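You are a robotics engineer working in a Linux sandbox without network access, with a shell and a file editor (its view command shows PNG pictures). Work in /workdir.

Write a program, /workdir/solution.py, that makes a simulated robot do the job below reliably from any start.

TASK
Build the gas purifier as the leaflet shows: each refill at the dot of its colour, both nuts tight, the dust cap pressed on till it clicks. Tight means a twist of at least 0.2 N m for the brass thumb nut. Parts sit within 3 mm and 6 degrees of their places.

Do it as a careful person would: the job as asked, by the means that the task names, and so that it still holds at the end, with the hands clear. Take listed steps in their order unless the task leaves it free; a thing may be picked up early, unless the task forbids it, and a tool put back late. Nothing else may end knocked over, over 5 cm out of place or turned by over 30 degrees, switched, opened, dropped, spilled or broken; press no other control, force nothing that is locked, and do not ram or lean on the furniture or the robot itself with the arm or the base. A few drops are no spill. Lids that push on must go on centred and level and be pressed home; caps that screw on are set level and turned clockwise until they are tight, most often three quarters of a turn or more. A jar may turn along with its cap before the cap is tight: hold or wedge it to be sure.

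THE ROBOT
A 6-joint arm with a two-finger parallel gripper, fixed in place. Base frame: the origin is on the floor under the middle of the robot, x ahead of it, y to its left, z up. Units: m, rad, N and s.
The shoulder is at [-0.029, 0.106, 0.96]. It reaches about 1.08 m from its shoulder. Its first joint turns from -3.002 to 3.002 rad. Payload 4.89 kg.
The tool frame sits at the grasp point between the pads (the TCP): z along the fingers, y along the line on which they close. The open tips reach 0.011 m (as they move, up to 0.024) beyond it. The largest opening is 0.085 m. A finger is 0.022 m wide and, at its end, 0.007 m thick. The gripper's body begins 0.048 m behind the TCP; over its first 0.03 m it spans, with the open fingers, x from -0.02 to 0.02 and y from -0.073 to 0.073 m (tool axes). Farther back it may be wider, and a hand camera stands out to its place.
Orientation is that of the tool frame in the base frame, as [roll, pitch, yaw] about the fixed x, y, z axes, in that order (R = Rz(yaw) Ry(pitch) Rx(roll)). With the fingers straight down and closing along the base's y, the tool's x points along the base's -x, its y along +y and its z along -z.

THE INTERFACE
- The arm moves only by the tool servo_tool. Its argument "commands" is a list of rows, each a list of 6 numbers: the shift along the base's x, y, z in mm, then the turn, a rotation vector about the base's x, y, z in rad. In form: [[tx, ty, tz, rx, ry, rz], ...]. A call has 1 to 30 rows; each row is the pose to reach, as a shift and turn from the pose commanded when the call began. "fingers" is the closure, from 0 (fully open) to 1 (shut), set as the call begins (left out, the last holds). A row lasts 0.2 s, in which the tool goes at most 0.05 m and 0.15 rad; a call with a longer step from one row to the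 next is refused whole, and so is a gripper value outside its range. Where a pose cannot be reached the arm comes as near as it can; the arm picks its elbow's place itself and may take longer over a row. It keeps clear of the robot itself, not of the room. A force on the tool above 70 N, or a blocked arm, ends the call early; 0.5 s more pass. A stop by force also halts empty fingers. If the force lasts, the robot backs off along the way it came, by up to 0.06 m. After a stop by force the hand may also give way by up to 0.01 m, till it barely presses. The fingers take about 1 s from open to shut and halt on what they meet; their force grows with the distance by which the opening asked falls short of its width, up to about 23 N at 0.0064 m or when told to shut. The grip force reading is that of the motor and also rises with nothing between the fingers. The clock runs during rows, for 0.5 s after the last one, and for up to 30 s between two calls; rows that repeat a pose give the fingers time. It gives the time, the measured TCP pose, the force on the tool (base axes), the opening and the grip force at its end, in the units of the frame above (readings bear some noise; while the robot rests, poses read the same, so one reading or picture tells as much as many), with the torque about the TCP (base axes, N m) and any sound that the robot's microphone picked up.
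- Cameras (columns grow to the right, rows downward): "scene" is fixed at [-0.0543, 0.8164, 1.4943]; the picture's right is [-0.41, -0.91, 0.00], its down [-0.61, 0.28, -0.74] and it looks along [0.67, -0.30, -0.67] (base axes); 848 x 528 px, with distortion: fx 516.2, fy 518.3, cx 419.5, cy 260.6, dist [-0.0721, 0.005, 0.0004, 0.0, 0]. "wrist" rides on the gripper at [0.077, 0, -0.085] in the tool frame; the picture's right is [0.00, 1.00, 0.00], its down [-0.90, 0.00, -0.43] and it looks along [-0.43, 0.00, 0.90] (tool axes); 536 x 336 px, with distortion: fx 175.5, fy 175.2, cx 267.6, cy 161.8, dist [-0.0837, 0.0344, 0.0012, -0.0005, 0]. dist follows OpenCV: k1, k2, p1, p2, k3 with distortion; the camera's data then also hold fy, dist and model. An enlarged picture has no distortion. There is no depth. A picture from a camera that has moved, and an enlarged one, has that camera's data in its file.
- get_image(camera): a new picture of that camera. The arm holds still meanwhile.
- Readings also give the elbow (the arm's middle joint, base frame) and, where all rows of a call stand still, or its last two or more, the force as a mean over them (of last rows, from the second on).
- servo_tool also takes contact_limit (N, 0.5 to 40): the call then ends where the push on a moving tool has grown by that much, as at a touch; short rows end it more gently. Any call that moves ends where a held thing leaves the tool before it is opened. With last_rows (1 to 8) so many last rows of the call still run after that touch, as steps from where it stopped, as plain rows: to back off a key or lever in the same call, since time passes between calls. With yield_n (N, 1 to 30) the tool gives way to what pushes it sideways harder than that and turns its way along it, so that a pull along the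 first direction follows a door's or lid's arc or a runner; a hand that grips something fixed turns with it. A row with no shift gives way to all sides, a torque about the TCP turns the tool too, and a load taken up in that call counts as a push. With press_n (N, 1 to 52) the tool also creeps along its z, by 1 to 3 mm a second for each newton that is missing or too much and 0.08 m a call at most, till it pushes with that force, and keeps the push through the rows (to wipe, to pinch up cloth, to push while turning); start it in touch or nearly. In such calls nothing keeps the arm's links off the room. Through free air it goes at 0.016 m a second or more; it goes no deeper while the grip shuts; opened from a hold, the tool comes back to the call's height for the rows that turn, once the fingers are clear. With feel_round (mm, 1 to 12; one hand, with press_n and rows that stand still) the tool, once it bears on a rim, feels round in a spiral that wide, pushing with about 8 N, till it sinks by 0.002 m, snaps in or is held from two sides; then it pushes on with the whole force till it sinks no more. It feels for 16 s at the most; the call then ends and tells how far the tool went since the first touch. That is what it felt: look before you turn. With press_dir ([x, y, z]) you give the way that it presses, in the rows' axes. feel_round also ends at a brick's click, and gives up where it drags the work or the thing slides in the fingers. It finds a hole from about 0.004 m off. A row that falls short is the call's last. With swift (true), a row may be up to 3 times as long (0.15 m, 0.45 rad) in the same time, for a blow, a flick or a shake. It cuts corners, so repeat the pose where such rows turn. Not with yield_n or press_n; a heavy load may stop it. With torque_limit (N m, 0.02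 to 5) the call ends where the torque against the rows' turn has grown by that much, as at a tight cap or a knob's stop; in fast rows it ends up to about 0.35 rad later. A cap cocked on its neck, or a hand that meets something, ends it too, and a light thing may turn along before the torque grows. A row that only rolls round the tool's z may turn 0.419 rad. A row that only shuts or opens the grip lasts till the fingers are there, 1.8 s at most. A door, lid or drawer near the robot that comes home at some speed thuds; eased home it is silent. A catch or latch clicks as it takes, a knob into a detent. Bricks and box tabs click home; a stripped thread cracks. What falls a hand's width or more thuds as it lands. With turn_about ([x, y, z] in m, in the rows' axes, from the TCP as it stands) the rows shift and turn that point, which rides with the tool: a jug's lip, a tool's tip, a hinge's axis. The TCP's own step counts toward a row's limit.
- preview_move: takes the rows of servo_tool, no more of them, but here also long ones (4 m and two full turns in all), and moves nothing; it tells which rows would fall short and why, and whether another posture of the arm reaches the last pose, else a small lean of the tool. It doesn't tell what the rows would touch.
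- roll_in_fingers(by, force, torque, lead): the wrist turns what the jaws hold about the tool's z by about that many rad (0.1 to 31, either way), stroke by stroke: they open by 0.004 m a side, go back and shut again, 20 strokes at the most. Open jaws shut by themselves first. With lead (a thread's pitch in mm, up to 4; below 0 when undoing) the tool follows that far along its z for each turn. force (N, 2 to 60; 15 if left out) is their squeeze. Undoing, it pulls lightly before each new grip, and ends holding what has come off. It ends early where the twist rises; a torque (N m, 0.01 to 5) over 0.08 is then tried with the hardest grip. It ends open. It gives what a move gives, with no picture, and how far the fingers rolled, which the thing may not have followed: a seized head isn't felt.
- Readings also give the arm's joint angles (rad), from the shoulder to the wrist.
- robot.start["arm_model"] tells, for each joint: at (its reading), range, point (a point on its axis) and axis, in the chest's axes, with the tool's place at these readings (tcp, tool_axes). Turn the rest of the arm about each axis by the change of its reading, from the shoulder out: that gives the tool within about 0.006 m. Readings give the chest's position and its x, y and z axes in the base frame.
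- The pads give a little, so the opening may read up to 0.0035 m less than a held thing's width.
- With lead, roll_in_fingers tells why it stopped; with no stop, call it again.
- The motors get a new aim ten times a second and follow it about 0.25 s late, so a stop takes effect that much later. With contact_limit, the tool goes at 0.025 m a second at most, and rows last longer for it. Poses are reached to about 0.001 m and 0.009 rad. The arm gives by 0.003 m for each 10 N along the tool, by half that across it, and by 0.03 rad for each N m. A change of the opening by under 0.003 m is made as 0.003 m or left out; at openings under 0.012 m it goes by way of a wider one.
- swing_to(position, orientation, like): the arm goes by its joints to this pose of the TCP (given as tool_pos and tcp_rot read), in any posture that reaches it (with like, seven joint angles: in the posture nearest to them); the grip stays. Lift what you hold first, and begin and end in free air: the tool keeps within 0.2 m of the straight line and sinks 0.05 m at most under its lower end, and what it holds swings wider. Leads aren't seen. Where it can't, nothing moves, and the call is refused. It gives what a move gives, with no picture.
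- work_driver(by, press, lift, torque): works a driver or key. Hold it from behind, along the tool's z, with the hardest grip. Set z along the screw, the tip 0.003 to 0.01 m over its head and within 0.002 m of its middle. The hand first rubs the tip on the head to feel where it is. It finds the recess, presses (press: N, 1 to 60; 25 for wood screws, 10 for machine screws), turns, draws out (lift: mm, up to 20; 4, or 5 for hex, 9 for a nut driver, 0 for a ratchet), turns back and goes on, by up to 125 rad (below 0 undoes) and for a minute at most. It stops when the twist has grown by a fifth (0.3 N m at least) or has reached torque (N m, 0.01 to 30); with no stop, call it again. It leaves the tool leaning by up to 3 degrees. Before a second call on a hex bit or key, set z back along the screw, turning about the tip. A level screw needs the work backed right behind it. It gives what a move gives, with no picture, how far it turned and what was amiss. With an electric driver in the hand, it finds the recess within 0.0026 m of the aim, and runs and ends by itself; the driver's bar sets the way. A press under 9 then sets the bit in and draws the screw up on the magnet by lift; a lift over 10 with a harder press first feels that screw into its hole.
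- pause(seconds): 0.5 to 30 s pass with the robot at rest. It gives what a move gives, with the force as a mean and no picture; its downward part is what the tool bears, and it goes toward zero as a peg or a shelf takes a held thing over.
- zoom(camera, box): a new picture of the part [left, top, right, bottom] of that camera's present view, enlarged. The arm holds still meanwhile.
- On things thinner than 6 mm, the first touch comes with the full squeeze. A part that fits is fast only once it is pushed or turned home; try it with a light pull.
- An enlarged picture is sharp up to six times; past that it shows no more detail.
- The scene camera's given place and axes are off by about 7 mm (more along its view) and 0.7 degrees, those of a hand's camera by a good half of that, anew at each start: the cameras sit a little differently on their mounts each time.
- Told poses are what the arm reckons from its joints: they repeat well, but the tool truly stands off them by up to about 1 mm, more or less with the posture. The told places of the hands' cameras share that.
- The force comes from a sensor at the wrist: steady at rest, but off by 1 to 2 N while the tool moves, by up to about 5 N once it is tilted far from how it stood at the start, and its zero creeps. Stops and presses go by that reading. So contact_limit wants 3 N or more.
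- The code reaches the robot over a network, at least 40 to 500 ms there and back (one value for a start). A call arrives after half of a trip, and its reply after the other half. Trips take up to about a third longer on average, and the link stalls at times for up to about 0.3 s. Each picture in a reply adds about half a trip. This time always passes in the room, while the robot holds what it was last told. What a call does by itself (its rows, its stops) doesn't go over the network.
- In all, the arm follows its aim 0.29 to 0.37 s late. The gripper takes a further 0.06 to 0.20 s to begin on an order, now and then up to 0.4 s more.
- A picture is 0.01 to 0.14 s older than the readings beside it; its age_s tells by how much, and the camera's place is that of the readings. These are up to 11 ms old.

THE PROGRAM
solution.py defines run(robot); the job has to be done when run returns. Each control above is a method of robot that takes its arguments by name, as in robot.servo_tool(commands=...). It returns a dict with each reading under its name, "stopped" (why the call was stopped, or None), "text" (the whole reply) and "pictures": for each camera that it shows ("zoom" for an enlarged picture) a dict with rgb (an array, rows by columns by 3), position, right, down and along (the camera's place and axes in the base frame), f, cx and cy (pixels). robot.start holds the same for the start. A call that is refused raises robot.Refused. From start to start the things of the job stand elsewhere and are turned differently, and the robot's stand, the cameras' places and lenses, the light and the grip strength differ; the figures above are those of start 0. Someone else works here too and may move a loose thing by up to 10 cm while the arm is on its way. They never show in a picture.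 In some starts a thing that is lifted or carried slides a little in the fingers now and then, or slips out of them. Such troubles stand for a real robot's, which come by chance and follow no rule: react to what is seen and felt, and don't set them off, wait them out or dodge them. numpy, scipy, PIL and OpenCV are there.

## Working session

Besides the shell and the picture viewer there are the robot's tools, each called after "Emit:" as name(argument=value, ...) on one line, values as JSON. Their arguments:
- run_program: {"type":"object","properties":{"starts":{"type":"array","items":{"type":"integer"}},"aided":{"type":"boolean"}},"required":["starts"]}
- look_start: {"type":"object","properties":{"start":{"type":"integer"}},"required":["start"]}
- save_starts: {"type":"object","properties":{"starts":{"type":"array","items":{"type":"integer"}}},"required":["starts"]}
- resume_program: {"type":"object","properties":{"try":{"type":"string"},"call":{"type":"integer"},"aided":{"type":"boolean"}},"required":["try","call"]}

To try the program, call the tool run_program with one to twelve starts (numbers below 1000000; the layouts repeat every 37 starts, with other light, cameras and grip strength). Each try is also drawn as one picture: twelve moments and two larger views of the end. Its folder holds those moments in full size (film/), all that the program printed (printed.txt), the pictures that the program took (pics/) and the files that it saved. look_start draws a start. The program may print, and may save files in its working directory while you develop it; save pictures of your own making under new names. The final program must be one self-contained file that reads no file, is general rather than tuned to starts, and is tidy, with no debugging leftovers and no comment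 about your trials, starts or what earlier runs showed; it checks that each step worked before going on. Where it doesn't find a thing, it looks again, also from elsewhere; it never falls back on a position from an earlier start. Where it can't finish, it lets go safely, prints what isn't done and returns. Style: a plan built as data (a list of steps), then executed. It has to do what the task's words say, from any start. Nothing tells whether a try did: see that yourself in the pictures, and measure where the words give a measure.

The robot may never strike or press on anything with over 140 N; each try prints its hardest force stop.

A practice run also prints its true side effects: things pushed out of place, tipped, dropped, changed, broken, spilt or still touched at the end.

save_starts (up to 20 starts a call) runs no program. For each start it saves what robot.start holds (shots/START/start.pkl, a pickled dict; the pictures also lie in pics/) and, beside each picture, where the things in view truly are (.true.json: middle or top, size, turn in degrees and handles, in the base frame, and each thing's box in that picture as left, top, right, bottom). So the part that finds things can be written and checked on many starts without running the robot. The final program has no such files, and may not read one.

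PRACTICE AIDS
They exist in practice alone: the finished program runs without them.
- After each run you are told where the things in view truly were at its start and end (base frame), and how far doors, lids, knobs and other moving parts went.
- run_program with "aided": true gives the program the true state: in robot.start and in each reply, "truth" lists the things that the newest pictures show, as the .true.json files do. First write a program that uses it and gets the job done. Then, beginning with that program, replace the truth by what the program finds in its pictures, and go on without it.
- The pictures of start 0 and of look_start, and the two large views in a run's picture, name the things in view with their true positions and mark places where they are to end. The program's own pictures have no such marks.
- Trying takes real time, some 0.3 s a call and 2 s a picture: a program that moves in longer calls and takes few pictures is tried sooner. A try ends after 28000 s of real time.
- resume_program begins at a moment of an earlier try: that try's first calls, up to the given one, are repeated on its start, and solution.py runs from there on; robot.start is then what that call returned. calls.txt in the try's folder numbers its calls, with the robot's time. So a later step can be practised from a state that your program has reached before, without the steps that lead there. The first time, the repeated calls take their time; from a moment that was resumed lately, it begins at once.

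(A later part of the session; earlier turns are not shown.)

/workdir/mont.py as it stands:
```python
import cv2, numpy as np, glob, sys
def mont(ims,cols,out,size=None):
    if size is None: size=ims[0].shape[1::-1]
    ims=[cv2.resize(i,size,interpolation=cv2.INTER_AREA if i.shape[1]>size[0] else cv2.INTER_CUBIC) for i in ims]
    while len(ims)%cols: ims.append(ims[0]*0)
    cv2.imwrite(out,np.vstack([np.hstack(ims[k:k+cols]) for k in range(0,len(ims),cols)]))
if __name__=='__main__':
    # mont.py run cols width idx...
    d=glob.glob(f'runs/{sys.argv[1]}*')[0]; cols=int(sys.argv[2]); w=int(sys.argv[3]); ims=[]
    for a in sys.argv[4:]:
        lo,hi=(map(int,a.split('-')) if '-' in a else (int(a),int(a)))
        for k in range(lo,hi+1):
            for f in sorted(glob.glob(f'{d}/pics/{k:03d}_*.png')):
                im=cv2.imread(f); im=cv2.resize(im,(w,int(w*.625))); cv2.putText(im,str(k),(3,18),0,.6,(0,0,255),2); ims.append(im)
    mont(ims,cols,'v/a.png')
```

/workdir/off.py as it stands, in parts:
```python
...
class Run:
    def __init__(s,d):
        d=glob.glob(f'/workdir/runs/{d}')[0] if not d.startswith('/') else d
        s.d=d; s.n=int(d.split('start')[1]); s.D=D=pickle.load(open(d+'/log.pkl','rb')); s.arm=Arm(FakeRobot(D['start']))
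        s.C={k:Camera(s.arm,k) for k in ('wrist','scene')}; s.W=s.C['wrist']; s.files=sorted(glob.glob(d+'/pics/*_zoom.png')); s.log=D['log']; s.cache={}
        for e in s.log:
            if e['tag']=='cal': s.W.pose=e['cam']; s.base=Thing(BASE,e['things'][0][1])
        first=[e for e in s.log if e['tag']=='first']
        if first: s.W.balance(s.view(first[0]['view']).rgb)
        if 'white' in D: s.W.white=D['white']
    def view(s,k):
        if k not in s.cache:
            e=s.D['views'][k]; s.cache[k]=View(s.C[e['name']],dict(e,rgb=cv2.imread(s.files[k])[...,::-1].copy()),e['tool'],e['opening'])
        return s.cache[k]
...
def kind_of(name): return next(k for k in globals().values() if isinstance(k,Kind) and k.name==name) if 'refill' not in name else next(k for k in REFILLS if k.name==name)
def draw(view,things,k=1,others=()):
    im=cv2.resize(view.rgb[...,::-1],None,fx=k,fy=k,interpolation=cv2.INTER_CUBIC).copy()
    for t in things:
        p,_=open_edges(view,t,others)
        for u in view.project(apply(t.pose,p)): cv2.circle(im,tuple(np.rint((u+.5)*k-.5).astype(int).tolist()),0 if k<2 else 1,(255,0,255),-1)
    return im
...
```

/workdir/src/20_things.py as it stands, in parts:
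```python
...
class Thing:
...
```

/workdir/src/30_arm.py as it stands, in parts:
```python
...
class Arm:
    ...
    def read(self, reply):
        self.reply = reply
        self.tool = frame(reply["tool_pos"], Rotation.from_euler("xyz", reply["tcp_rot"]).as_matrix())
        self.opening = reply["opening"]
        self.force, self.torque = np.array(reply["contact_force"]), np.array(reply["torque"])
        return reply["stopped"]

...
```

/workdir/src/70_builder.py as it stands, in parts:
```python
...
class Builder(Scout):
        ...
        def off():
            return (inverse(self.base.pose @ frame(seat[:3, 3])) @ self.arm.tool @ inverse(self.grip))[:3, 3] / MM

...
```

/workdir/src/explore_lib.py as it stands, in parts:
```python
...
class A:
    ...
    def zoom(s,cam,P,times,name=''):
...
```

```bash
cd /workdir && grep -v -E " (near|far|round|calview)#" runs/012_start0/log.txt | cut -c1-420; for k in 1 2 4; do echo; sed -n '/STEP/,$p' runs/012_start$k/log.txt | grep -v -E " (near|far|round|calview)#" | cut -c1-330; done
cat > show.py <<'EOF'
# show.py RUNPATTERN tag[,tag] [from] [to] [cols] : overlays of logged fits
exec(open('/workdir/off.py').read())
ims=[]; tags=sys.argv[2].split(','); lo=int(sys.argv[3]) if len(sys.argv)>3 else 0; hi=int(sys.argv[4]) if len(sys.argv)>4 else 9999; cols=int(sys.argv[5]) if len(sys.argv)>5 else 4
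for d in sorted(glob.glob('/workdir/runs/'+sys.argv[1])):
    R=Run(d)
    for e in R.log:
        if e['tag'] in tags and lo<=e['view']<=hi:
            v=R.view(e['view']); T=[Thing(kind_of(n),p) for n,p in e['things']]
            im=draw(v,T,1); im=cv2.resize(im,(1920//cols,1200//cols),interpolation=cv2.INTER_AREA) if im.shape[1]!=1920//cols else im
            cv2.putText(im,'%d %s#%d'%(R.n,e['tag'],e['view']),(3,18),0,.6,(0,0,255),2); ims.append(im)
mont(ims,cols,'/workdir/v/a.png'); print(len(ims))
EOF
timeout 200 python3 show.py 012_start0 seek,part,load,base,check 0 999 3
```

```text
   0.0 sight#0 True
   5.8 first#1 True
  21.2 cal#2 1.00 750.84 [1.32 3.62 -2.17] [-2.97 2.52 -4.49]
  48.1 found clamp bar 1.34 [712.40 239.57 765.61] 3.08
  48.1 found seal ring 1.97 [367.14 641.92 767.64] 0.00
  48.1 found seal ring 1.91 [417.29 586.20 767.60] 0.00
  48.1 found seal ring 1.91 [316.99 697.83 767.31] 0.00
  48.1 found dust cap 1.56 [802.50 271.87 766.51] 0.00
  48.1 found thumb nut 1.70 [864.73 190.80 765.91] 0.00
  48.1 found thumb nut 1.61 [761.69 314.27 765.73] 0.00
  48.1 found frit 1.85 [469.62 633.06 767.08] 0.00
  48.1 found frit 1.84 [369.17 744.59 767.16] 0.00
  48.1 found frit 1.83 [419.14 688.86 767.52] 0.00
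  48.1 found blue refill 1.74 [570.43 731.79 792.54] 0.00
  48.1 found green refill 1.68 [495.28 808.17 791.70] 0.00
  48.1 found black refill 0.99 [516.93 753.28 785.53] 0.00
  48.1 found sleeve head 1.68 [779.86 372.88 772.72] 0.00
  48.1 found sleeve head 1.62 [859.92 307.45 772.64] 0.00
  48.1 found sleeve head 1.59 [913.05 254.51 772.60] 0.00
  48.1 found sleeve 1.15 [989.92 419.55 803.22] 0.00
  48.1 found sleeve 1.14 [929.83 480.32 803.93] 0.00
  48.1 found sleeve 1.11 [893.90 386.14 808.04] 0.00
  48.1 STEP dust cap on the port
  85.8 seek#22 dust cap 1.78 (np.float64(0.84), 0.96, True) [-0.11 -0.12 -1.48] 6.69 0.00
  85.8 carry 5.21 -10.00 -70.00
  97.8 part#24 1.00 0.99 [-0.20 0.07 0.20] 6.89
 100.7 down None [-0.08 -0.43 -0.37]
 102.0 grip 14.80 22.60 [1.00 0.80 0.20]
 103.5 load#25 0.92 [-0.22 -0.64 -0.10] [0.69 3.70 -0.12] 14.80
 109.6 base#26 1.00 [1.00 1.00 1.00] [-0.26 0.07 -0.39] -0.64
 111.4 load#27 0.61 [0.09 0.84 -0.02] [0.22 -0.22 -0.05] 14.80
 111.4 base#28 1.00 [1.00 1.00 1.00] [-0.48 -0.39 -0.06] 1.38
 112.9 settle [0.20 0.28 -0.83] [-3.17 1.48 -0.58]
 114.0 settle [-0.73 -0.22 0.25] [0.83 -7.52 -0.62]
 115.1 settle [0.19 0.17 0.29] [5.25 5.46 6.31]
 116.8 insert stopped in row 6: the force on the tool changed by as much as was asked; the commanded pose now lies on the row's line, as far along as the tool got [0.02 -0.36 9.27] [-1.30 -1.00 1.70] [0.07 -0.01 0.02] t: 116.8 | tool_pos: [0.58, 0.5834, 0.8203] | tcp_rot: [-3.14, 0.176, 1.562] | contact_force: [-1.3, -1.0, 1.7] | torque: [0.07, -0.01, 0.02] | opening: 0.0148 | grasp_force: 22.8 | joint angles: [0.712
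 119.1 press [0.67 0.18 0.09] t: 119.1 | tool_pos: [0.579, 0.5833, 0.8111] | tcp_rot: [3.136, 0.182, 1.56] | contact_force: [-7.2, -5.0, 14.9] | mean force: [-4.14, -3.21, 8.89] | torque: [-0.05, 0.09, 0.04] | opening: 0.0148 | grasp_force: 22.3 | joint angles: [0.714, 0.935, 0.0, 1.033, 1.85, 1.709, 2.302] | elbow: [0.314, 0.2291, 1.2121] | joints allow a turn about the tool's z of: [0.698, -5.236] | chest position:
 121.5 press [1.08 -1.25 -8.43] t: 121.5 | tool_pos: [0.5791, 0.5846, 0.8026] | tcp_rot: [3.136, 0.176, 1.562] | contact_force: [-6.4, -1.3, 20.4] | mean force: [-6.76, -2.68, 18.95] | torque: [0.0, 0.11, 0.04] | opening: 0.0148 | grasp_force: 22.8 | joint angles: [0.716, 0.944, 0.0, 1.038, 1.869, 1.707, 2.302] | elbow: [0.3161, 0.2312, 1.2088] | joints allow a turn about the tool's z of: [0.698, -5.236] | chest posi
 123.8 press [1.00 -1.31 -8.53] t: 123.8 | tool_pos: [0.5792, 0.5846, 0.8025] | tcp_rot: [3.136, 0.175, 1.562] | contact_force: [-9.3, -5.1, 34.6] | mean force: [-8.94, -4.71, 33.16] | torque: [0.01, 0.27, 0.05] | opening: 0.0144 | grasp_force: 23.0 | joint angles: [0.714, 0.946, 0.0, 1.038, 1.871, 1.703, 2.3] | elbow: [0.3161, 0.2312, 1.2088] | joints allow a turn about the tool's z of: [0.698, -5.236] | chest posit
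 123.8 load#29 0.18 [0.15 -0.13 0.00] [0.06 -0.19 -0.01] 14.40
 127.6 check#30 0.46 0.42 [0.25 -1.20 -8.64]
 127.6 STEP seal ring at the blue dot
 137.1 seek#32 seal ring 1.82 (np.float64(1.0), 0.82, True) [-0.24 0.48 0.17] 14.48 0.00
 137.1 carry 3.92 0.00 -40.00
 143.1 part#34 0.76 1.00 [-0.52 -0.28 -0.20] 14.29
 145.5 down None [0.02 -0.17 0.52]
 147.5 grip 39.80 22.40 [0.70 -0.40 0.50]
 148.6 ERROR Trouble('stopped in row 4: the held thing left the tool; the commanded pose is now the measured one')

  52.4 STEP dust cap on the port
  90.2 seek#22 dust cap 1.71 (np.float64(0.83), 0.89, True) [0.18 0.16 -0.07] 7.51 0.00
  90.2 carry 7.23 -10.00 -160.00
 100.7 part#24 1.00 1.00 [-1.01 0.08 0.17] 7.68
 103.7 down None [-0.49 -0.53 0.63]
 105.0 grip 14.80 22.20 [-0.10 -0.70 0.40]
 106.6 load#25 0.49 [-0.48 -0.72 -0.02] [0.23 -0.28 -0.09] 14.80
 113.3 base#26 1.00 [0.00 1.00 1.00] [-0.42 0.25 -0.13] 0.83
 115.1 load#27 0.83 [1.43 -0.04 0.03] [0.69 2.89 -0.11] 14.80
 115.1 base#28 1.00 [0.00 1.00 1.00] [0.00 -0.55 -0.07] -0.37
 116.7 settle [-0.27 0.13 0.16] [-4.30 4.57 4.13]
 117.8 settle [-0.34 0.25 0.27] [7.54 -4.40 3.08]
 119.0 settle [1.05 -0.36 -0.09] [-3.74 2.64 -3.76]
 121.6 insert stopped in row 10: the force on the tool changed by as much as was asked; the commanded pose now lies on the row's line, as far along as the tool got [0.19 -0.24 1.49] [-0.40 0.10 0.90] [-0.02 -0.09 0.03] t: 121.6 | tool_pos: [0.6821, 0.5133, 0.8114] | tcp_rot: [3.131, 0.18, -1.709] | contact_force: [-0.4, 0.1, 0.9
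 124.0 press [-0.24 -0.32 -0.11] t: 124.0 | tool_pos: [0.6819, 0.5128, 0.8098] | tcp_rot: [3.133, 0.183, -1.707] | contact_force: [-4.0, -2.0, 14.5] | mean force: [-3.47, -1.85, 12.95] | torque: [0.03, -0.01, 0.03] | opening: 0.0148 | grasp_force: 22.2 | joint angles: [0.475, 0.873, 0.0, 1.222, 2.192, 1.415, -0.951] | elbow: [0.
 126.3 press [0.74 -0.11 -4.69] t: 126.3 | tool_pos: [0.6821, 0.5136, 0.8052] | tcp_rot: [3.135, 0.189, -1.707] | contact_force: [-6.7, -4.1, 24.5] | mean force: [-5.62, -2.85, 21.55] | torque: [0.12, 0.03, 0.02] | opening: 0.0148 | grasp_force: 22.0 | joint angles: [0.475, 0.878, 0.0, 1.223, 2.204, 1.414, -0.953] | elbow: [0.34
 127.3 press [0.93 0.02 -8.01] t: 127.3 | tool_pos: [0.6821, 0.514, 0.8019] | tcp_rot: [3.135, 0.183, -1.707] | contact_force: [-1.5, -0.3, 3.3] | mean force: [-6.75, -2.94, 24.48] | torque: [-0.08, -0.23, 0.05] | opening: 0.0148 | grasp_force: 22.3 | joint angles: [0.476, 0.883, 0.0, 1.225, 2.208, 1.417, -0.951] | elbow: [0.347
 127.3 load#29 0.26 [0.24 -0.11 0.01] [0.31 1.40 -0.07] 14.80
 130.5 check#30 0.68 0.63 [0.88 0.70 -8.21]
 130.5 STEP seal ring at the blue dot
 137.7 seek#32 seal ring 1.77 (np.float64(1.0), 0.77, True) [-0.58 -0.08 -0.20] 14.64 0.00
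 137.7 carry 3.86 0.00 -140.00
 143.3 part#34 0.74 1.00 [0.15 -0.40 -0.10] 14.53
 145.9 down None [-0.08 0.22 0.68]
 148.0 grip 38.80 21.50 [-0.10 -0.40 0.10]
 149.2 ERROR Trouble('stopped in row 4: the held thing left the tool; the commanded pose is now the measured one')

  50.5 STEP dust cap on the port
  88.6 seek#22 dust cap 1.80 (np.float64(0.84), 0.97, True) [0.17 0.34 -0.10] 7.49 0.00
  88.6 carry 4.70 -10.00 -70.00
  99.1 part#24 0.98 1.00 [-0.52 -0.44 0.13] 7.62
 102.2 down None [-0.29 -0.62 0.15]
 103.7 grip 14.90 41.20 [0.90 -0.50 1.40]
 105.3 load#25 0.43 [0.03 -0.51 -0.02] [-0.04 0.04 -0.01] 14.90
 110.0 base#26 1.00 [1.00 1.00 1.00] [0.03 -0.14 0.32] -0.28
 111.8 load#27 0.93 [-0.30 -0.78 -0.00] [0.39 2.06 -0.10] 14.90
 111.8 base#28 1.00 [1.00 1.00 1.00] [0.54 -0.03 0.04] -0.14
 113.5 settle [-0.25 -0.70 0.21] [0.33 1.11 -0.18]
 114.7 settle [0.34 0.23 -0.10] [0.33 1.11 -0.18]
 115.8 settle [0.34 0.23 -0.10] [0.33 1.11 -0.18]
 118.3 insert stopped in row 9: the force on the tool changed by as much as was asked; the commanded pose now lies on the row's line, as far along as the tool got [-0.40 0.05 1.74] [0.20 0.30 1.40] [-0.06 -0.02 -0.01] t: 118.3 | tool_pos: [0.6679, 0.4049, 0.8127] | tcp_rot: [3.14, 0.176, -2.351] | contact_force: [0.2, 0.3, 1.4] 
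 120.7 press [-0.06 0.23 0.45] t: 120.7 | tool_pos: [0.6681, 0.4046, 0.8114] | tcp_rot: [-3.142, 0.18, -2.349] | contact_force: [-3.3, -1.8, 14.6] | mean force: [-2.74, -1.52, 12.71] | torque: [-0.01, 0.08, 0.03] | opening: 0.0149 | grasp_force: 40.9 | joint angles: [0.379, 0.705, 0.0, 1.56, 2.429, 1.499, -0.408] | elbow: [0.313
 123.0 press [-0.10 0.23 0.36] t: 123.0 | tool_pos: [0.668, 0.4046, 0.8113] | tcp_rot: [-3.141, 0.183, -2.349] | contact_force: [-6.3, -3.0, 24.7] | mean force: [-5.97, -2.89, 23.65] | torque: [-0.02, 0.08, 0.03] | opening: 0.0149 | grasp_force: 40.5 | joint angles: [0.379, 0.705, 0.0, 1.562, 2.435, 1.497, -0.408] | elbow: [0.31
 125.4 press [-0.62 1.52 -4.91] t: 125.4 | tool_pos: [0.6688, 0.4054, 0.806] | tcp_rot: [3.14, 0.192, -2.355] | contact_force: [-7.3, -0.1, 33.3] | mean force: [-6.81, -1.85, 31.01] | torque: [-0.01, 0.06, 0.03] | opening: 0.0149 | grasp_force: 41.6 | joint angles: [0.377, 0.716, 0.0, 1.567, 2.456, 1.494, -0.403] | elbow: [0.316
 125.4 load#29 0.49 [0.17 -0.08 0.01] [0.18 -1.28 -0.03] 14.90
 129.2 check#30 0.62 1.00 [-0.67 1.55 -5.25]
 129.2 STEP seal ring at the blue dot
 136.5 seek#32 seal ring 1.74 (np.float64(1.0), 0.74, True) [-0.00 0.15 -0.60] 14.73 0.00
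 136.5 carry 3.73 0.00 -40.00
 142.0 part#34 0.74 1.00 [0.11 -0.29 -0.31] 14.41
 144.6 down None [-0.23 -0.38 0.59]
 146.9 grip 40.10 40.30 [0.70 -0.90 0.30]
 147.9 ERROR Trouble('stopped in row 3: the held thing left the tool; the commanded pose is now the measured one')

  58.6 STEP dust cap on the port
  98.3 seek#22 dust cap 1.81 (np.float64(0.84), 0.98, True) [0.46 1.08 -1.03] 6.85 0.00
  98.3 carry 5.98 -15.00 -120.00
 110.5 part#24 1.00 1.00 [0.27 0.58 0.26] 7.11
 113.8 down None [0.35 0.32 -0.25]
 115.3 grip 14.70 25.40 [0.10 0.40 -0.80]
 117.0 load#25 0.82 [-0.64 -0.08 -0.13] [-1.04 3.59 0.28] 14.70
 125.0 base#26 1.00 [1.00 1.00 1.00] [0.08 0.28 0.08] -1.43
 127.1 load#27 0.32 [-0.64 0.47 -0.03] [0.26 1.54 -0.13] 14.70
 127.1 base#28 1.00 [1.00 1.00 1.00] [0.11 0.36 0.07] -0.29
 129.2 settle [0.35 0.16 0.13] [0.00 -1.94 -7.94]
 130.4 settle [0.19 -0.19 -0.03] [-4.11 3.13 2.65]
 131.7 settle [0.31 0.02 0.04] [2.37 -1.87 0.74]
 133.7 insert stopped in row 6: the force on the tool changed by as much as was asked; the commanded pose now lies on the row's line, as far along as the tool got [1.06 -0.12 8.69] [3.20 -0.90 -0.50] [0.22 0.22 0.02] t: 133.7 | tool_pos: [0.5861, 0.6136, 0.8192] | tcp_rot: [-3.128, 0.267, -0.904] | contact_force: [3.2, -0.9, -0.
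 136.2 press [1.80 -0.53 -0.09] t: 136.2 | tool_pos: [0.5868, 0.6141, 0.8104] | tcp_rot: [-3.128, 0.269, -0.902] | contact_force: [2.7, 2.9, 13.6] | mean force: [2.69, 1.98, 10.59] | torque: [0.28, 0.22, 0.04] | opening: 0.0147 | grasp_force: 25.6 | joint angles: [0.614, 0.909, 0.0, 1.133, 2.04, 1.302, -1.623] | elbow: [0.3301, 
 138.7 press [1.49 -0.86 -7.00] t: 138.7 | tool_pos: [0.587, 0.6137, 0.8035] | tcp_rot: [-3.129, 0.269, -0.904] | contact_force: [0.6, -2.9, 24.8] | mean force: [1.25, -1.52, 20.3] | torque: [0.18, 0.43, 0.03] | opening: 0.0147 | grasp_force: 26.1 | joint angles: [0.614, 0.92, 0.0, 1.133, 2.047, 1.302, -1.623] | elbow: [0.332, 0
 141.1 press [1.40 -0.87 -7.21] t: 141.1 | tool_pos: [0.587, 0.6137, 0.8033] | tcp_rot: [-3.131, 0.267, -0.902] | contact_force: [-1.3, -3.5, 34.5] | mean force: [-1.25, -3.7, 33.54] | torque: [0.0, 0.51, 0.05] | opening: 0.0147 | grasp_force: 25.9 | joint angles: [0.614, 0.922, 0.0, 1.129, 2.044, 1.304, -1.623] | elbow: [0.333,
 141.1 load#29 0.34 [-0.35 0.11 -0.01] [0.13 2.42 -0.06] 14.70
 145.6 check#30 0.60 0.43 [0.27 0.52 -6.99]
 145.6 STEP seal ring at the blue dot
 154.7 seek#32 seal ring 1.77 (np.float64(1.0), 0.77, True) [-0.30 0.74 -0.12] 14.63 0.00
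 154.7 carry 3.84 0.00 -140.00
 160.0 part#34 0.73 1.00 [0.05 0.72 -0.35] 14.28
 163.0 down None [-0.63 0.03 -0.11]
 164.4 grip 38.80 26.00 [0.30 -0.10 -0.10]
 165.7 ERROR Trouble('stopped in row 4: the held thing left the tool; the commanded pose is now the measured one')
10
```

View /workdir/v/a.png

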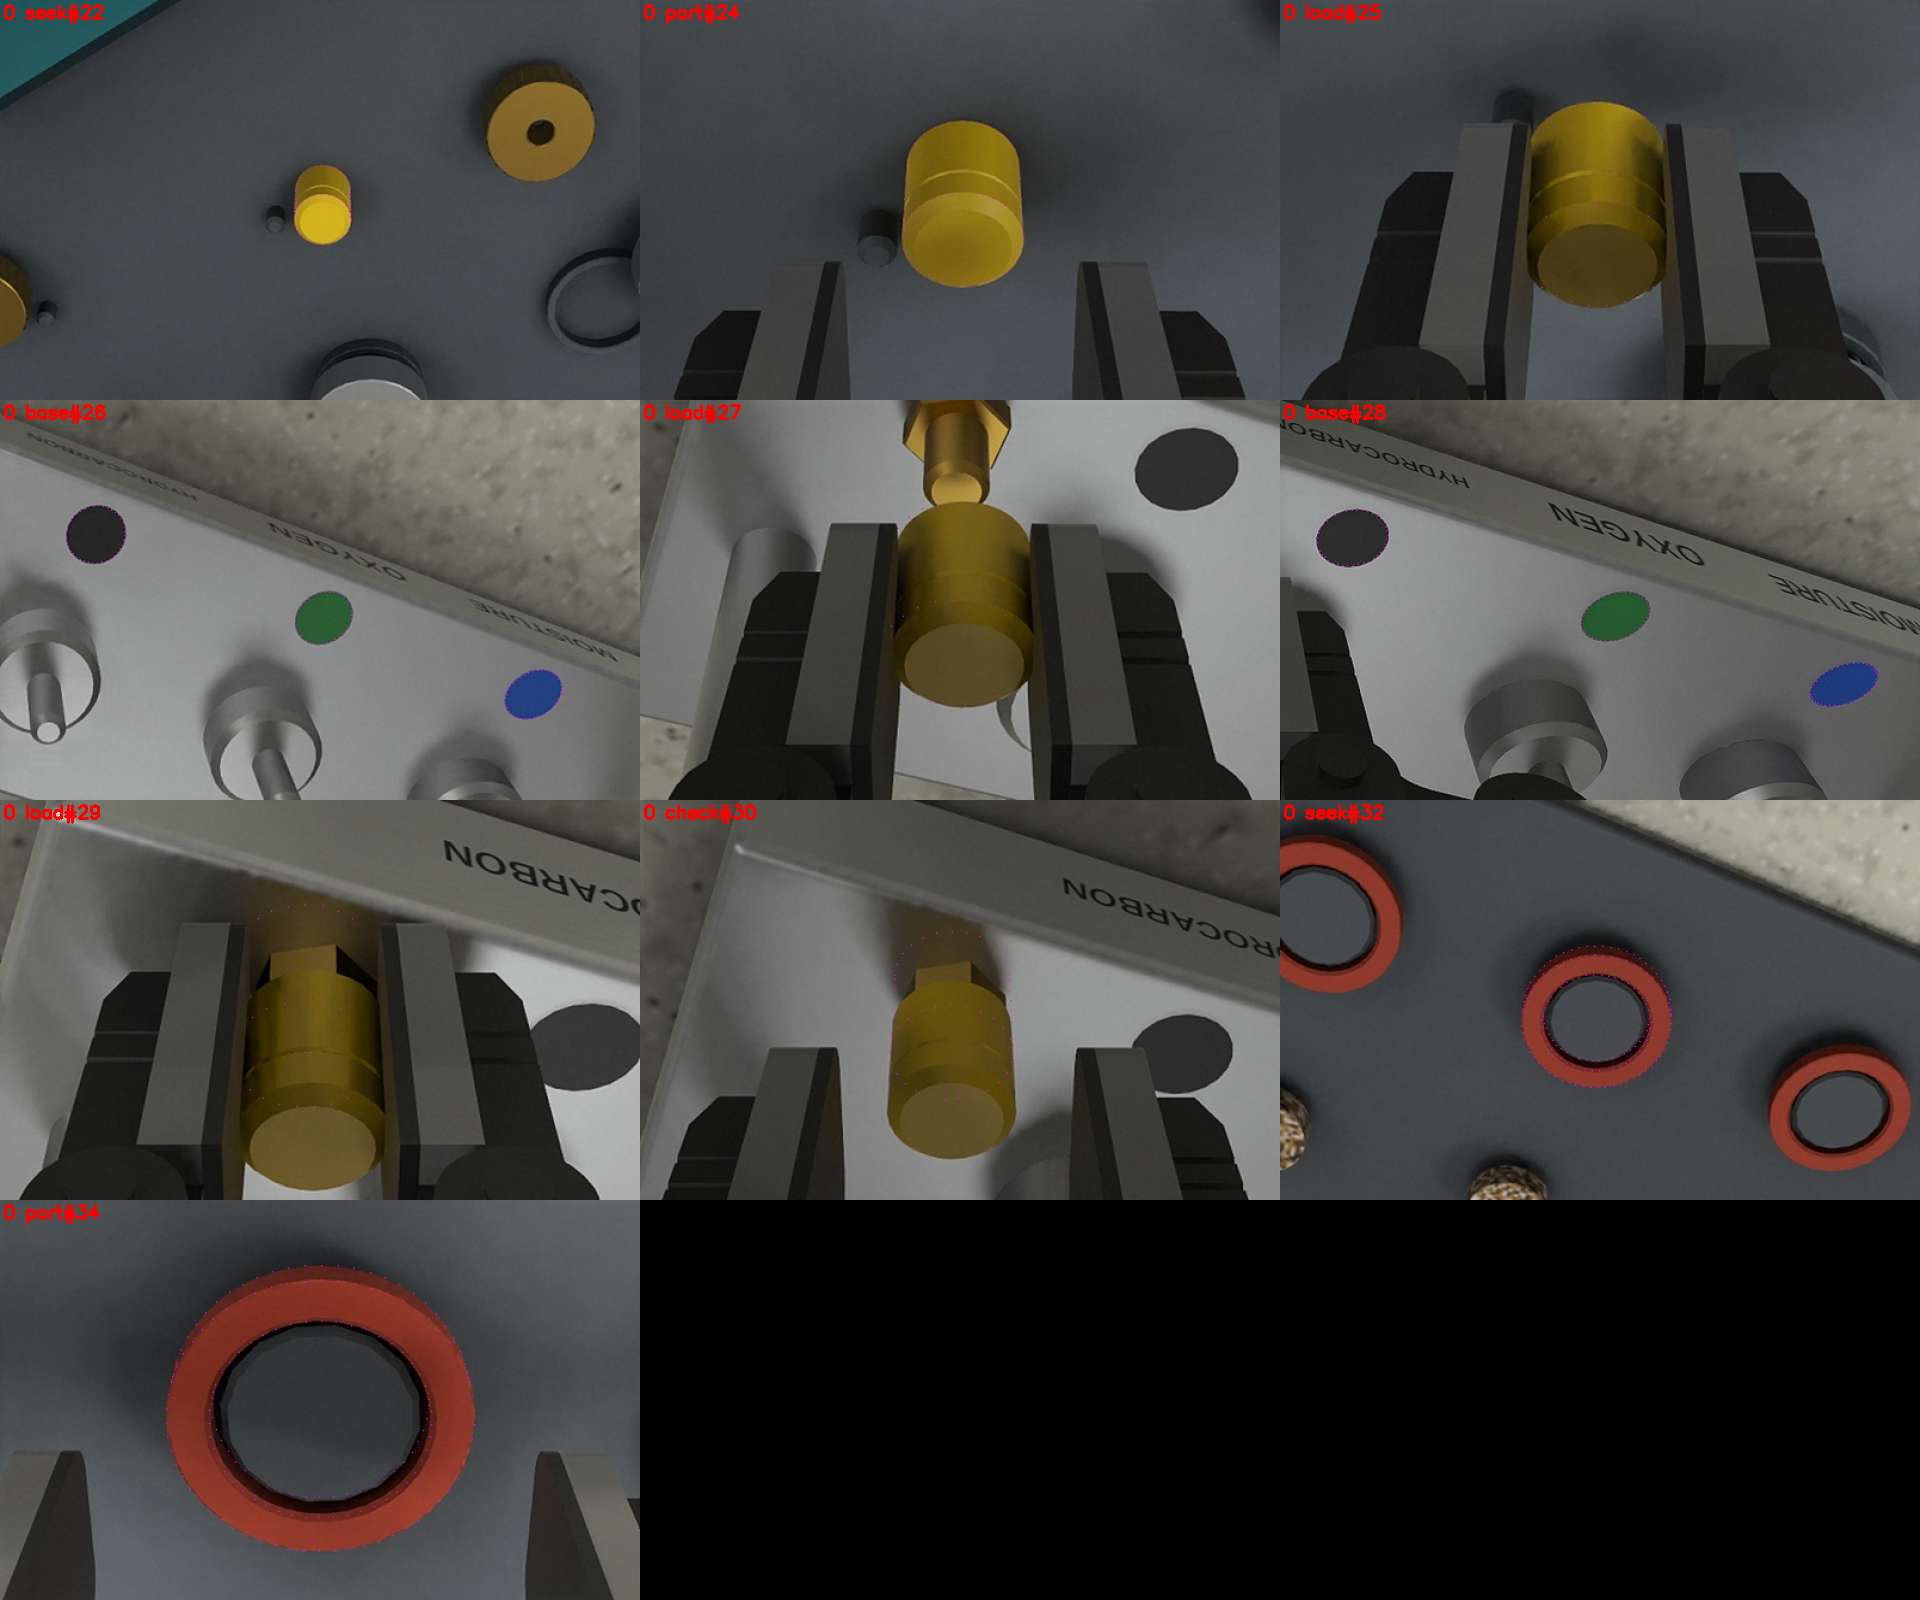

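```bash
cd /workdir && for k in 0 1 2 4; do grep -E " (press|insert) " runs/012_start$k/log.txt | sed -e 's/.*chest axes: [^|]*//' ; echo --; done; ls runs/012_start0/film; tail -5 runs/012_start0/calls.txt
```

```text
| stopped in row 6: the force on the tool changed by as much as was asked; the commanded pose now lies on the row's line, as far along as the tool got
| heard: snap


--
| stopped in row 10: the force on the tool changed by as much as was asked; the commanded pose now lies on the row's line, as far along as the tool got
| heard: snap

| stops so far: 1, the hardest at 70 N | stopped in row 3: the force on the tool passed its limit at 70 N (the readings are from after the stop); the commanded pose is now the measured one
--
| stopped in row 9: the force on the tool changed by as much as was asked; the commanded pose now lies on the row's line, as far along as the tool got
| heard: snap


--
| stopped in row 6: the force on the tool changed by as much as was asked; the commanded pose now lies on the row's line, as far along as the tool got
| heard: snap


--
00_0s.png
01_6s.png
02_18s.png
03_25s.png
04_37s.png
05_43s.png
06_98s.png
07_104s.png
08_117s.png
09_124s.png
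10_143s.png
11_149s.png
79 143.2 s zoom
80 144.2 s servo_tool
81 145.5 s servo_tool
82 147.5 s servo_tool
83 148.6 s servo_tool
```

View /workdir/runs/012_start0/film.png

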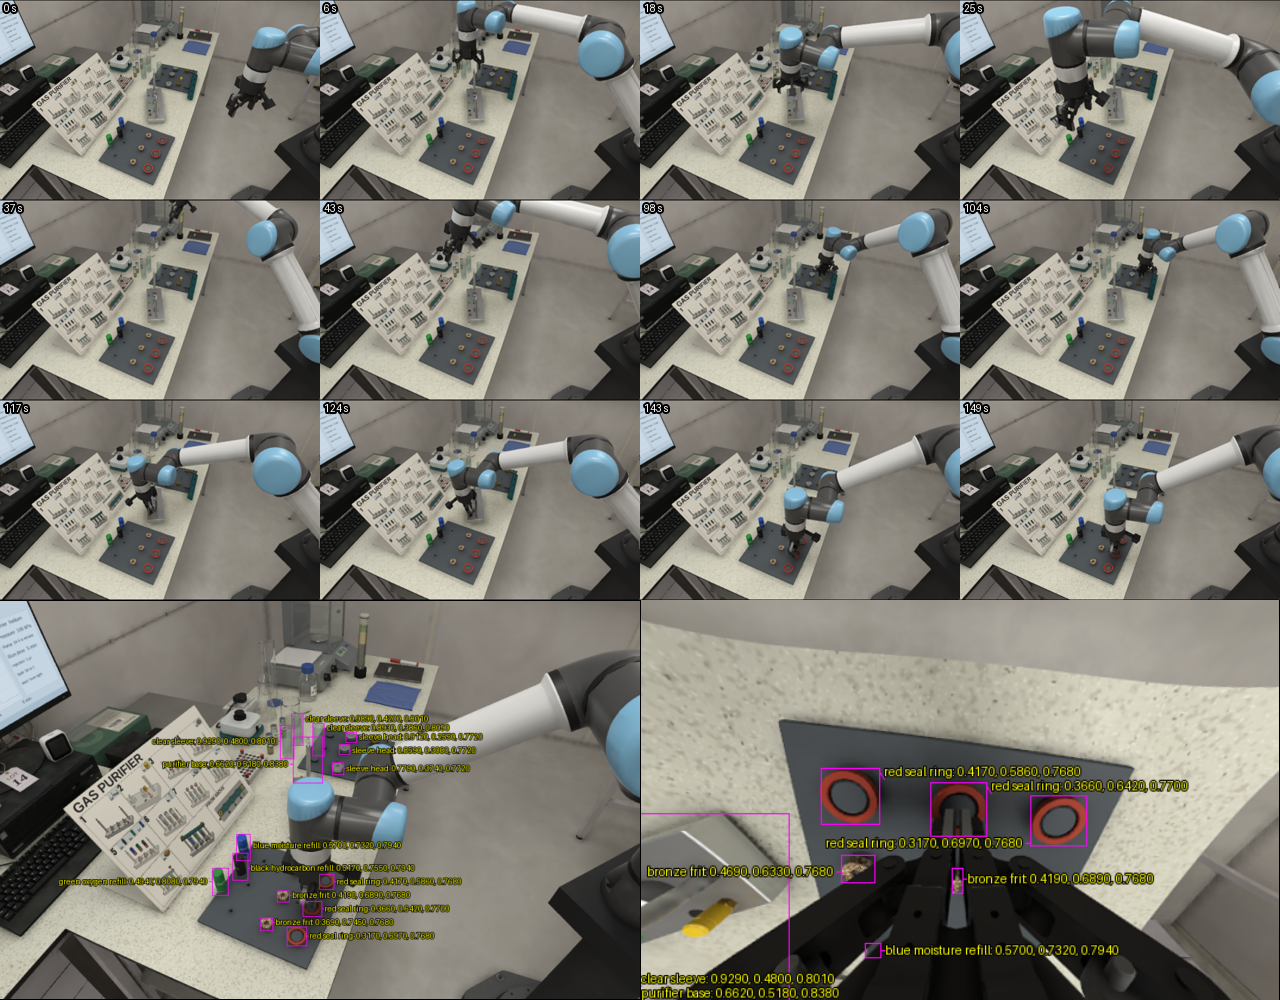

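```bash
cd /workdir && cat > solution.py <<'EOF'
import numpy as np
def run(robot):
    def sv(rows,**k):
        r=robot.servo_tool(commands=rows,**k); print(r['t'],r['tool_pos'],r['opening'],r['grasp_force'],r['contact_force'],r['torque'],r['stopped']); return r
    def pic(): robot.zoom(camera='wrist',box=[198,120,338,208])
    print(robot.start['tool_pos'],robot.start['opening'])
    pic()
    sv([[0]*6]*2,fingers=1-0.037/0.085); pic()
    for k in range(5):
        sv([[0,0,2,0,0,0]]*2); pic()
    sv([[0,0,10,0,0,0]]*2); pic()
    sv([[0]*6]*2,fingers=1-0.032/0.085); pic()
    sv([[0]*6]*2,fingers=1-0.026/0.085); pic()
    sv([[0]*6]*2,fingers=1); pic()
    sv([[0,0,10,0,0,0]]*2); pic()
EOF
```

```text
(no output)
```

Emit:
resume_program(try="012_start0", call=81, aided=true)

```text
start 0: the program ran to its end; ended at 161 s after 23 calls; force stops 0; side effects: none; picture: runs/013_start0/film.png
truly, at the start (base frame, m): purifier base middle [0.662, 0.518, 0.838], turned 160.0 degrees; red seal ring middle [0.316, 0.699, 0.768], turned -48.0 degrees; bronze frit middle [0.368, 0.745, 0.768], turned -48.0 degrees; blue moisture refill middle [0.569, 0.732, 0.794], turned -38.0 degrees; clear sleeve middle [0.893, 0.386, 0.809], turned 33.0 degrees; sleeve head middle [0.779, 0.374, 0.772], turned 81.0 degrees; red seal ring middle [0.366, 0.643, 0.768], turned -48.0 degrees; bronze frit middle [0.418, 0.689, 0.768], turned -48.0 degrees; green oxygen refill middle [0.494, 0.809, 0.794], turned -31.0 degrees; clear sleeve middle [0.989, 0.42, 0.801], turned 163.0 degrees; sleeve head middle [0.859, 0.308, 0.772], turned -45.0 degrees; red seal ring middle [0.416, 0.587, 0.768], turned -48.0 degrees; bronze frit middle [0.468, 0.634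, 0.768], turned -48.0 degrees; black hydrocarbon refill middle [0.517, 0.755, 0.794], turned 144.0 degrees; clear sleeve middle [0.929, 0.48, 0.801], turned -27.0 degrees; sleeve head middle [0.912, 0.255, 0.772], turned -45.0 degrees
truly, at the end (base frame, m): purifier base middle [0.662, 0.518, 0.838], turned 160.0 degrees; red seal ring middle [0.316, 0.699, 0.768], turned -48.0 degrees; bronze frit middle [0.368, 0.745, 0.768], turned -48.0 degrees; blue moisture refill middle [0.569, 0.732, 0.794], turned -38.0 degrees; clear sleeve middle [0.893, 0.386, 0.809], turned 33.0 degrees; sleeve head middle [0.779, 0.374, 0.772], turned 81.0 degrees; red seal ring middle [0.367, 0.641, 0.769], turned -50.0 degrees; bronze frit middle [0.418, 0.689, 0.768], turned -48.0 degrees; green oxygen refill middle [0.494, 0.808, 0.794], turned -31.0 degrees; clear sleeve middle [0.989, 0.42, 0.801], turned 163.0 degrees; sleeve head middle [0.859, 0.308, 0.772], turned -45.0 degrees; red seal ring middle [0.416, 0.587, 0.768], turned -48.0 degrees; bronze frit middle [0.468, 0.634, 0.768], turned -48.0 degrees; black hydrocarbon refill middle [0.517, 0.755, 0.794], turned 144.0 degrees; clear sleeve middle [0.929, 0.48, 0.801], turned -27.0 degrees; sleeve head middle [0.912, 0.255, 0.772], turned -45.0 degrees
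[0.3666, 0.642, 0.788] 0.0499
147.2 [0.3666, 0.642, 0.7881] 0.0398 6.0 [0.8, -0.5, 0.4] [0.05, 0.12, 0.02] None
148.4 [0.3666, 0.6422, 0.7902] 0.0382 3.6 [0.5, 0.1, 0.0] [-0.02, 0.09, 0.01] None
150.0 [0.3664, 0.6425, 0.7927] 0.0363 0.9 [0.1, 1.2, 1.5] [-0.01, 0.19, 0.01] stopped in row 2: the held thing left the tool; the commanded pose is now the measured one
151.2 [0.3664, 0.6425, 0.7948] 0.0363 0.1 [0.5, 0.5, 0.0] [-0.1, 0.09, 0.0] None
152.5 [0.3664, 0.6426, 0.7968] 0.0363 0.1 [0.4, 0.7, 0.0] [-0.13, 0.07, 0.0] None
153.7 [0.3663, 0.6424, 0.7989] 0.0363 0.1 [0.5, 0.5, 0.2] [-0.12, 0.1, -0.01] None
154.9 [0.3662, 0.6424, 0.8086] 0.0363 0.0 [0.4, 0.4, -0.1] [-0.09, 0.06, 0.0] None
156.4 [0.3662, 0.6424, 0.8086] 0.032 0.0 [0.5, 0.5, 0.2] [-0.09, 0.07, 0.0] None
157.8 [0.3662, 0.6424, 0.8086] 0.0261 0.1 [0.4, 0.5, 0.0] [-0.09, 0.06, -0.01] None
159.5 [0.3662, 0.6424, 0.8086] 0.0 17.4 [0.5, 0.3, 0.0] [-0.07, 0.08, 0.0] None
160.7 [0.3661, 0.6424, 0.8185] 0.0 17.8 [0.8, 0.8, 0.0] [-0.13, 0.13, 0.01] None
```

```bash
cd /workdir && ls runs/013_start0/pics | head -30; python3 - <<'EOF'
import cv2,glob
from mont import mont
F=sorted(glob.glob('runs/013_start0/pics/*zoom.png'))[-12:][:6]
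mont([cv2.imread(f) for f in F],3,'v/a.png')
EOF
```

```text
098_zoom.json
098_zoom.png
100_zoom.json
100_zoom.png
102_zoom.json
102_zoom.png
104_zoom.json
104_zoom.png
107_zoom.json
107_zoom.png
109_zoom.json
109_zoom.png
111_zoom.json
111_zoom.png
113_zoom.json
113_zoom.png
115_zoom.json
115_zoom.png
117_zoom.json
117_zoom.png
120_zoom.json
120_zoom.png
122_zoom.json
122_zoom.png
```

View /workdir/v/a.png

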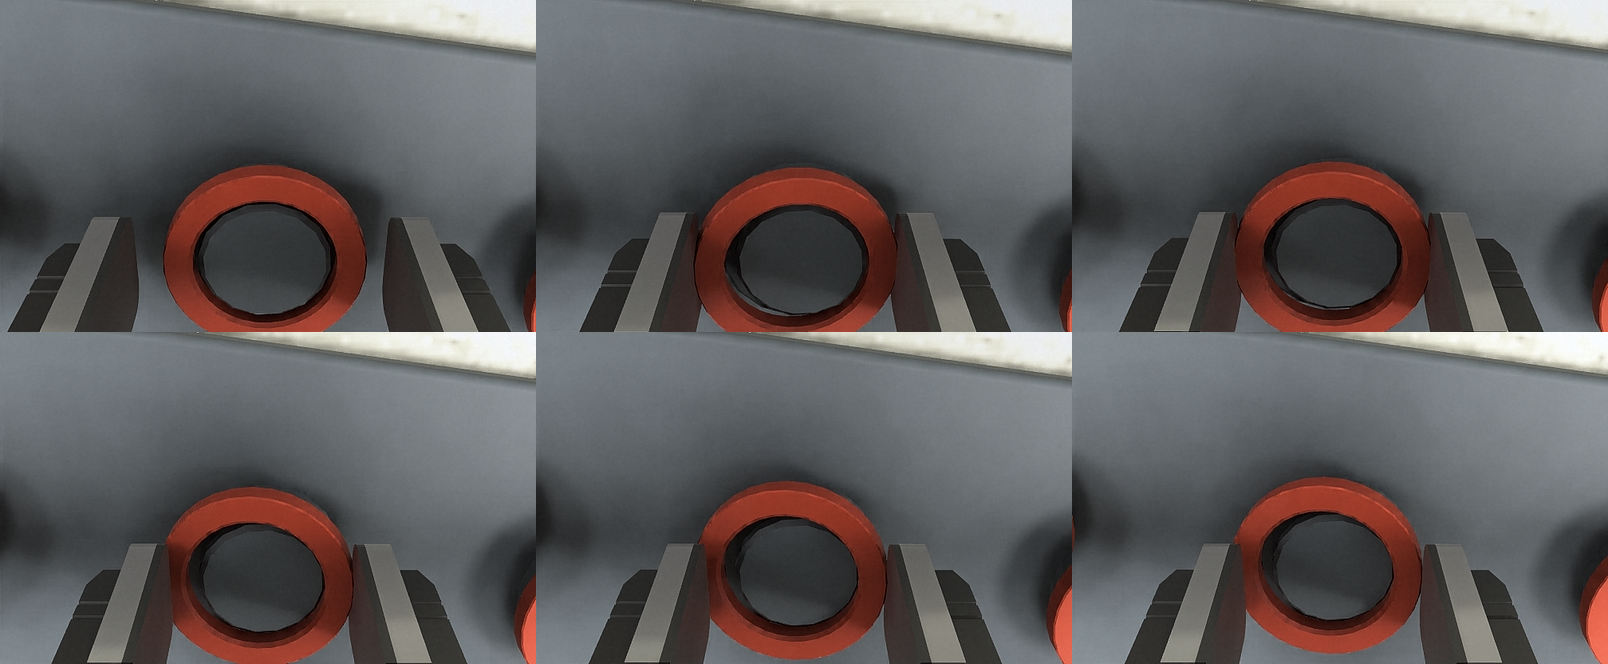

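```bash
cd /workdir && cat > solution.py <<'EOF'
import numpy as np
def run(robot):
    def sv(rows,**k):
        r=robot.servo_tool(commands=rows,**k); print(r['t'],r['tool_pos'],r['opening'],r['grasp_force'],r['contact_force'],r['torque'],(r['stopped'] or '')[:50]); return r
    def pic(): robot.zoom(camera='wrist',box=[198,130,338,218])
    def down(mm,step=.7,**k): return sv([[0,0,-step*(i+1),0,0,0] for i in range(int(mm/step))],contact_limit=3,**k)
    def to(z): 
        r=robot.servo_tool(commands=[[0]*6]); d=(z-r['tool_pos'][2])*1000; return sv([[0,0,d,0,0,0]]*3)
    print('board, opening 50'); down(14); sv([[0]*6]*3); pic()
    to(.800); sv([[0]*6]*2,fingers=1-0.030/0.085)
    print('ring top, opening 30'); down(14); sv([[0]*6]*3); pic()
    to(.800); sv([[0]*6]*2,fingers=1)
    print('peg, shut'); down(20); sv([[0]*6]*3); pic()
    to(.800); sv([[0]*6]*2,fingers=1-0.05/0.085)
    print('grip 3 deeper'); to(.785); sv([[0]*6]*2,fingers=1-0.036/0.085); pic()
    for k in range(3):
        sv([[0,0,3,0,0,0]]*2); pic()
    sv([[0]*6]*2,fingers=1); pic()
    sv([[0,0,10,0,0,0]]*2); pic()
EOF
```

```text
(no output)
```

Emit:
resume_program(try="012_start0", call=81, aided=true)

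```text
start 0: the program ran to its end; ended at 183 s after 32 calls; force stops 0; side effects: none; picture: runs/014_start0/film.png
truly, at the start (base frame, m): purifier base middle [0.662, 0.518, 0.838], turned 160.0 degrees; red seal ring middle [0.316, 0.699, 0.768], turned -48.0 degrees; bronze frit middle [0.368, 0.745, 0.768], turned -48.0 degrees; blue moisture refill middle [0.569, 0.732, 0.794], turned -38.0 degrees; clear sleeve middle [0.893, 0.386, 0.809], turned 33.0 degrees; sleeve head middle [0.779, 0.374, 0.772], turned 81.0 degrees; red seal ring middle [0.366, 0.643, 0.768], turned -48.0 degrees; bronze frit middle [0.418, 0.689, 0.768], turned -48.0 degrees; green oxygen refill middle [0.494, 0.809, 0.794], turned -31.0 degrees; clear sleeve middle [0.989, 0.42, 0.801], turned 163.0 degrees; sleeve head middle [0.859, 0.308, 0.772], turned -45.0 degrees; red seal ring middle [0.416, 0.587, 0.768], turned -48.0 degrees; bronze frit middle [0.468, 0.634, 0.768], turned -48.0 degrees; black hydrocarbon refill middle [0.517, 0.755, 0.794], turned 144.0 degrees; clear sleeve middle [0.929, 0.48, 0.801], turned -27.0 degrees; sleeve head middle [0.912, 0.255, 0.772], turned -45.0 degrees
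truly, at the end (base frame, m): purifier base middle [0.662, 0.518, 0.838], turned 160.0 degrees; red seal ring middle [0.316, 0.698, 0.768], turned -48.0 degrees; bronze frit middle [0.368, 0.745, 0.768], turned -48.0 degrees; blue moisture refill middle [0.57, 0.732, 0.794], turned -38.0 degrees; clear sleeve middle [0.893, 0.386, 0.809], turned 33.0 degrees; sleeve head middle [0.779, 0.374, 0.772], turned 81.0 degrees; red seal ring middle [0.367, 0.642, 0.768], turned -51.0 degrees; bronze frit middle [0.418, 0.689, 0.768], turned -48.0 degrees; green oxygen refill middle [0.494, 0.808, 0.794], turned -30.0 degrees; clear sleeve middle [0.989, 0.42, 0.801], turned 163.0 degrees; sleeve head middle [0.859, 0.308, 0.772], turned -45.0 degrees; red seal ring middle [0.417, 0.587, 0.768], turned -48.0 degrees; bronze frit middle [0.469, 0.633, 0.768], turned -48.0 degrees; black hydrocarbon refill middle [0.517, 0.755, 0.794], turned 144.0 degrees; clear sleeve middle [0.929, 0.48, 0.801], turned -27.0 degrees; sleeve head middle [0.912, 0.255, 0.772], turned -45.0 degrees
board, opening 50
149.6 [0.3668, 0.6422, 0.7786] 0.0499 0.0 [1.0, 0.2, 1.1] [-0.01, 0.18, 0.01] stopped in row 17: the force on the tool changed b
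150.9 [0.3668, 0.6423, 0.7787] 0.0499 0.0 [1.0, 0.1, 0.7] [-0.02, 0.19, 0.01] 
153.3 [0.3667, 0.6419, 0.7999] 0.0499 0.0 [0.6, 0.5, 0.3] [-0.07, 0.11, -0.01] 
154.8 [0.3668, 0.6419, 0.7999] 0.03 0.1 [0.9, 0.4, 0.3] [-0.07, 0.15, 0.0] 
ring top, opening 30
157.8 [0.3668, 0.6421, 0.7943] 0.03 0.1 [1.0, 0.2, 0.7] [-0.03, 0.14, 0.0] stopped in row 12: the force on the tool changed b
159.1 [0.3668, 0.6421, 0.7943] 0.03 0.1 [0.7, 0.1, 0.4] [-0.04, 0.12, 0.0] 
161.4 [0.3668, 0.6421, 0.8] 0.03 0.0 [1.3, 0.4, 0.4] [-0.06, 0.19, 0.0] 
163.2 [0.3668, 0.6421, 0.8] 0.0 16.9 [1.1, 0.2, 0.5] [-0.04, 0.16, 0.0] 
peg, shut
166.4 [0.3669, 0.6421, 0.7937] 0.0 17.5 [1.0, 0.5, 0.7] [-0.07, 0.15, 0.0] stopped in row 13: the force on the tool changed b
167.7 [0.367, 0.6421, 0.7937] 0.0 18.0 [0.9, 0.4, 0.5] [-0.07, 0.16, 0.01] 
170.1 [0.367, 0.6422, 0.7997] 0.0 17.6 [1.2, 0.6, -0.2] [-0.12, 0.2, -0.02] 
172.0 [0.367, 0.6422, 0.7996] 0.0503 0.0 [1.3, 0.4, -0.3] [-0.09, 0.2, -0.02] 
grip 3 deeper
174.2 [0.367, 0.6423, 0.7851] 0.0503 0.1 [0.7, 0.6, 0.3] [-0.13, 0.11, 0.01] 
175.5 [0.367, 0.6423, 0.7854] 0.0398 8.5 [0.6, 0.8, 0.7] [-0.15, 0.08, 0.01] 
176.9 [0.3668, 0.6425, 0.7888] 0.0351 0.8 [-0.3, 1.3, 0.3] [-0.1, 0.06, 0.0] stopped in row 2: the held thing left the tool; th
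178.1 [0.3667, 0.6424, 0.7919] 0.0359 0.9 [0.6, 0.7, -0.3] [-0.12, 0.11, 0.0] 
179.4 [0.3669, 0.6424, 0.795] 0.0351 0.9 [-0.3, 0.8, 1.2] [-0.05, 0.13, -0.01] 
181.2 [0.3671, 0.6423, 0.7948] 0.0 17.6 [1.0, 0.6, 0.5] [-0.11, 0.14, -0.02] 
182.4 [0.3668, 0.6423, 0.8045] 0.0 17.7 [0.7, 0.1, -0.6] [-0.06, 0.11, -0.01]
```

```bash
cd /workdir && python3 - <<'EOF'
import cv2,glob
from mont import mont
F=sorted(glob.glob('runs/014_start0/pics/*zoom.png'))
mont([cv2.imread(f) for f in F],3,'v/a.png')
EOF
```

```text
(no output)
```

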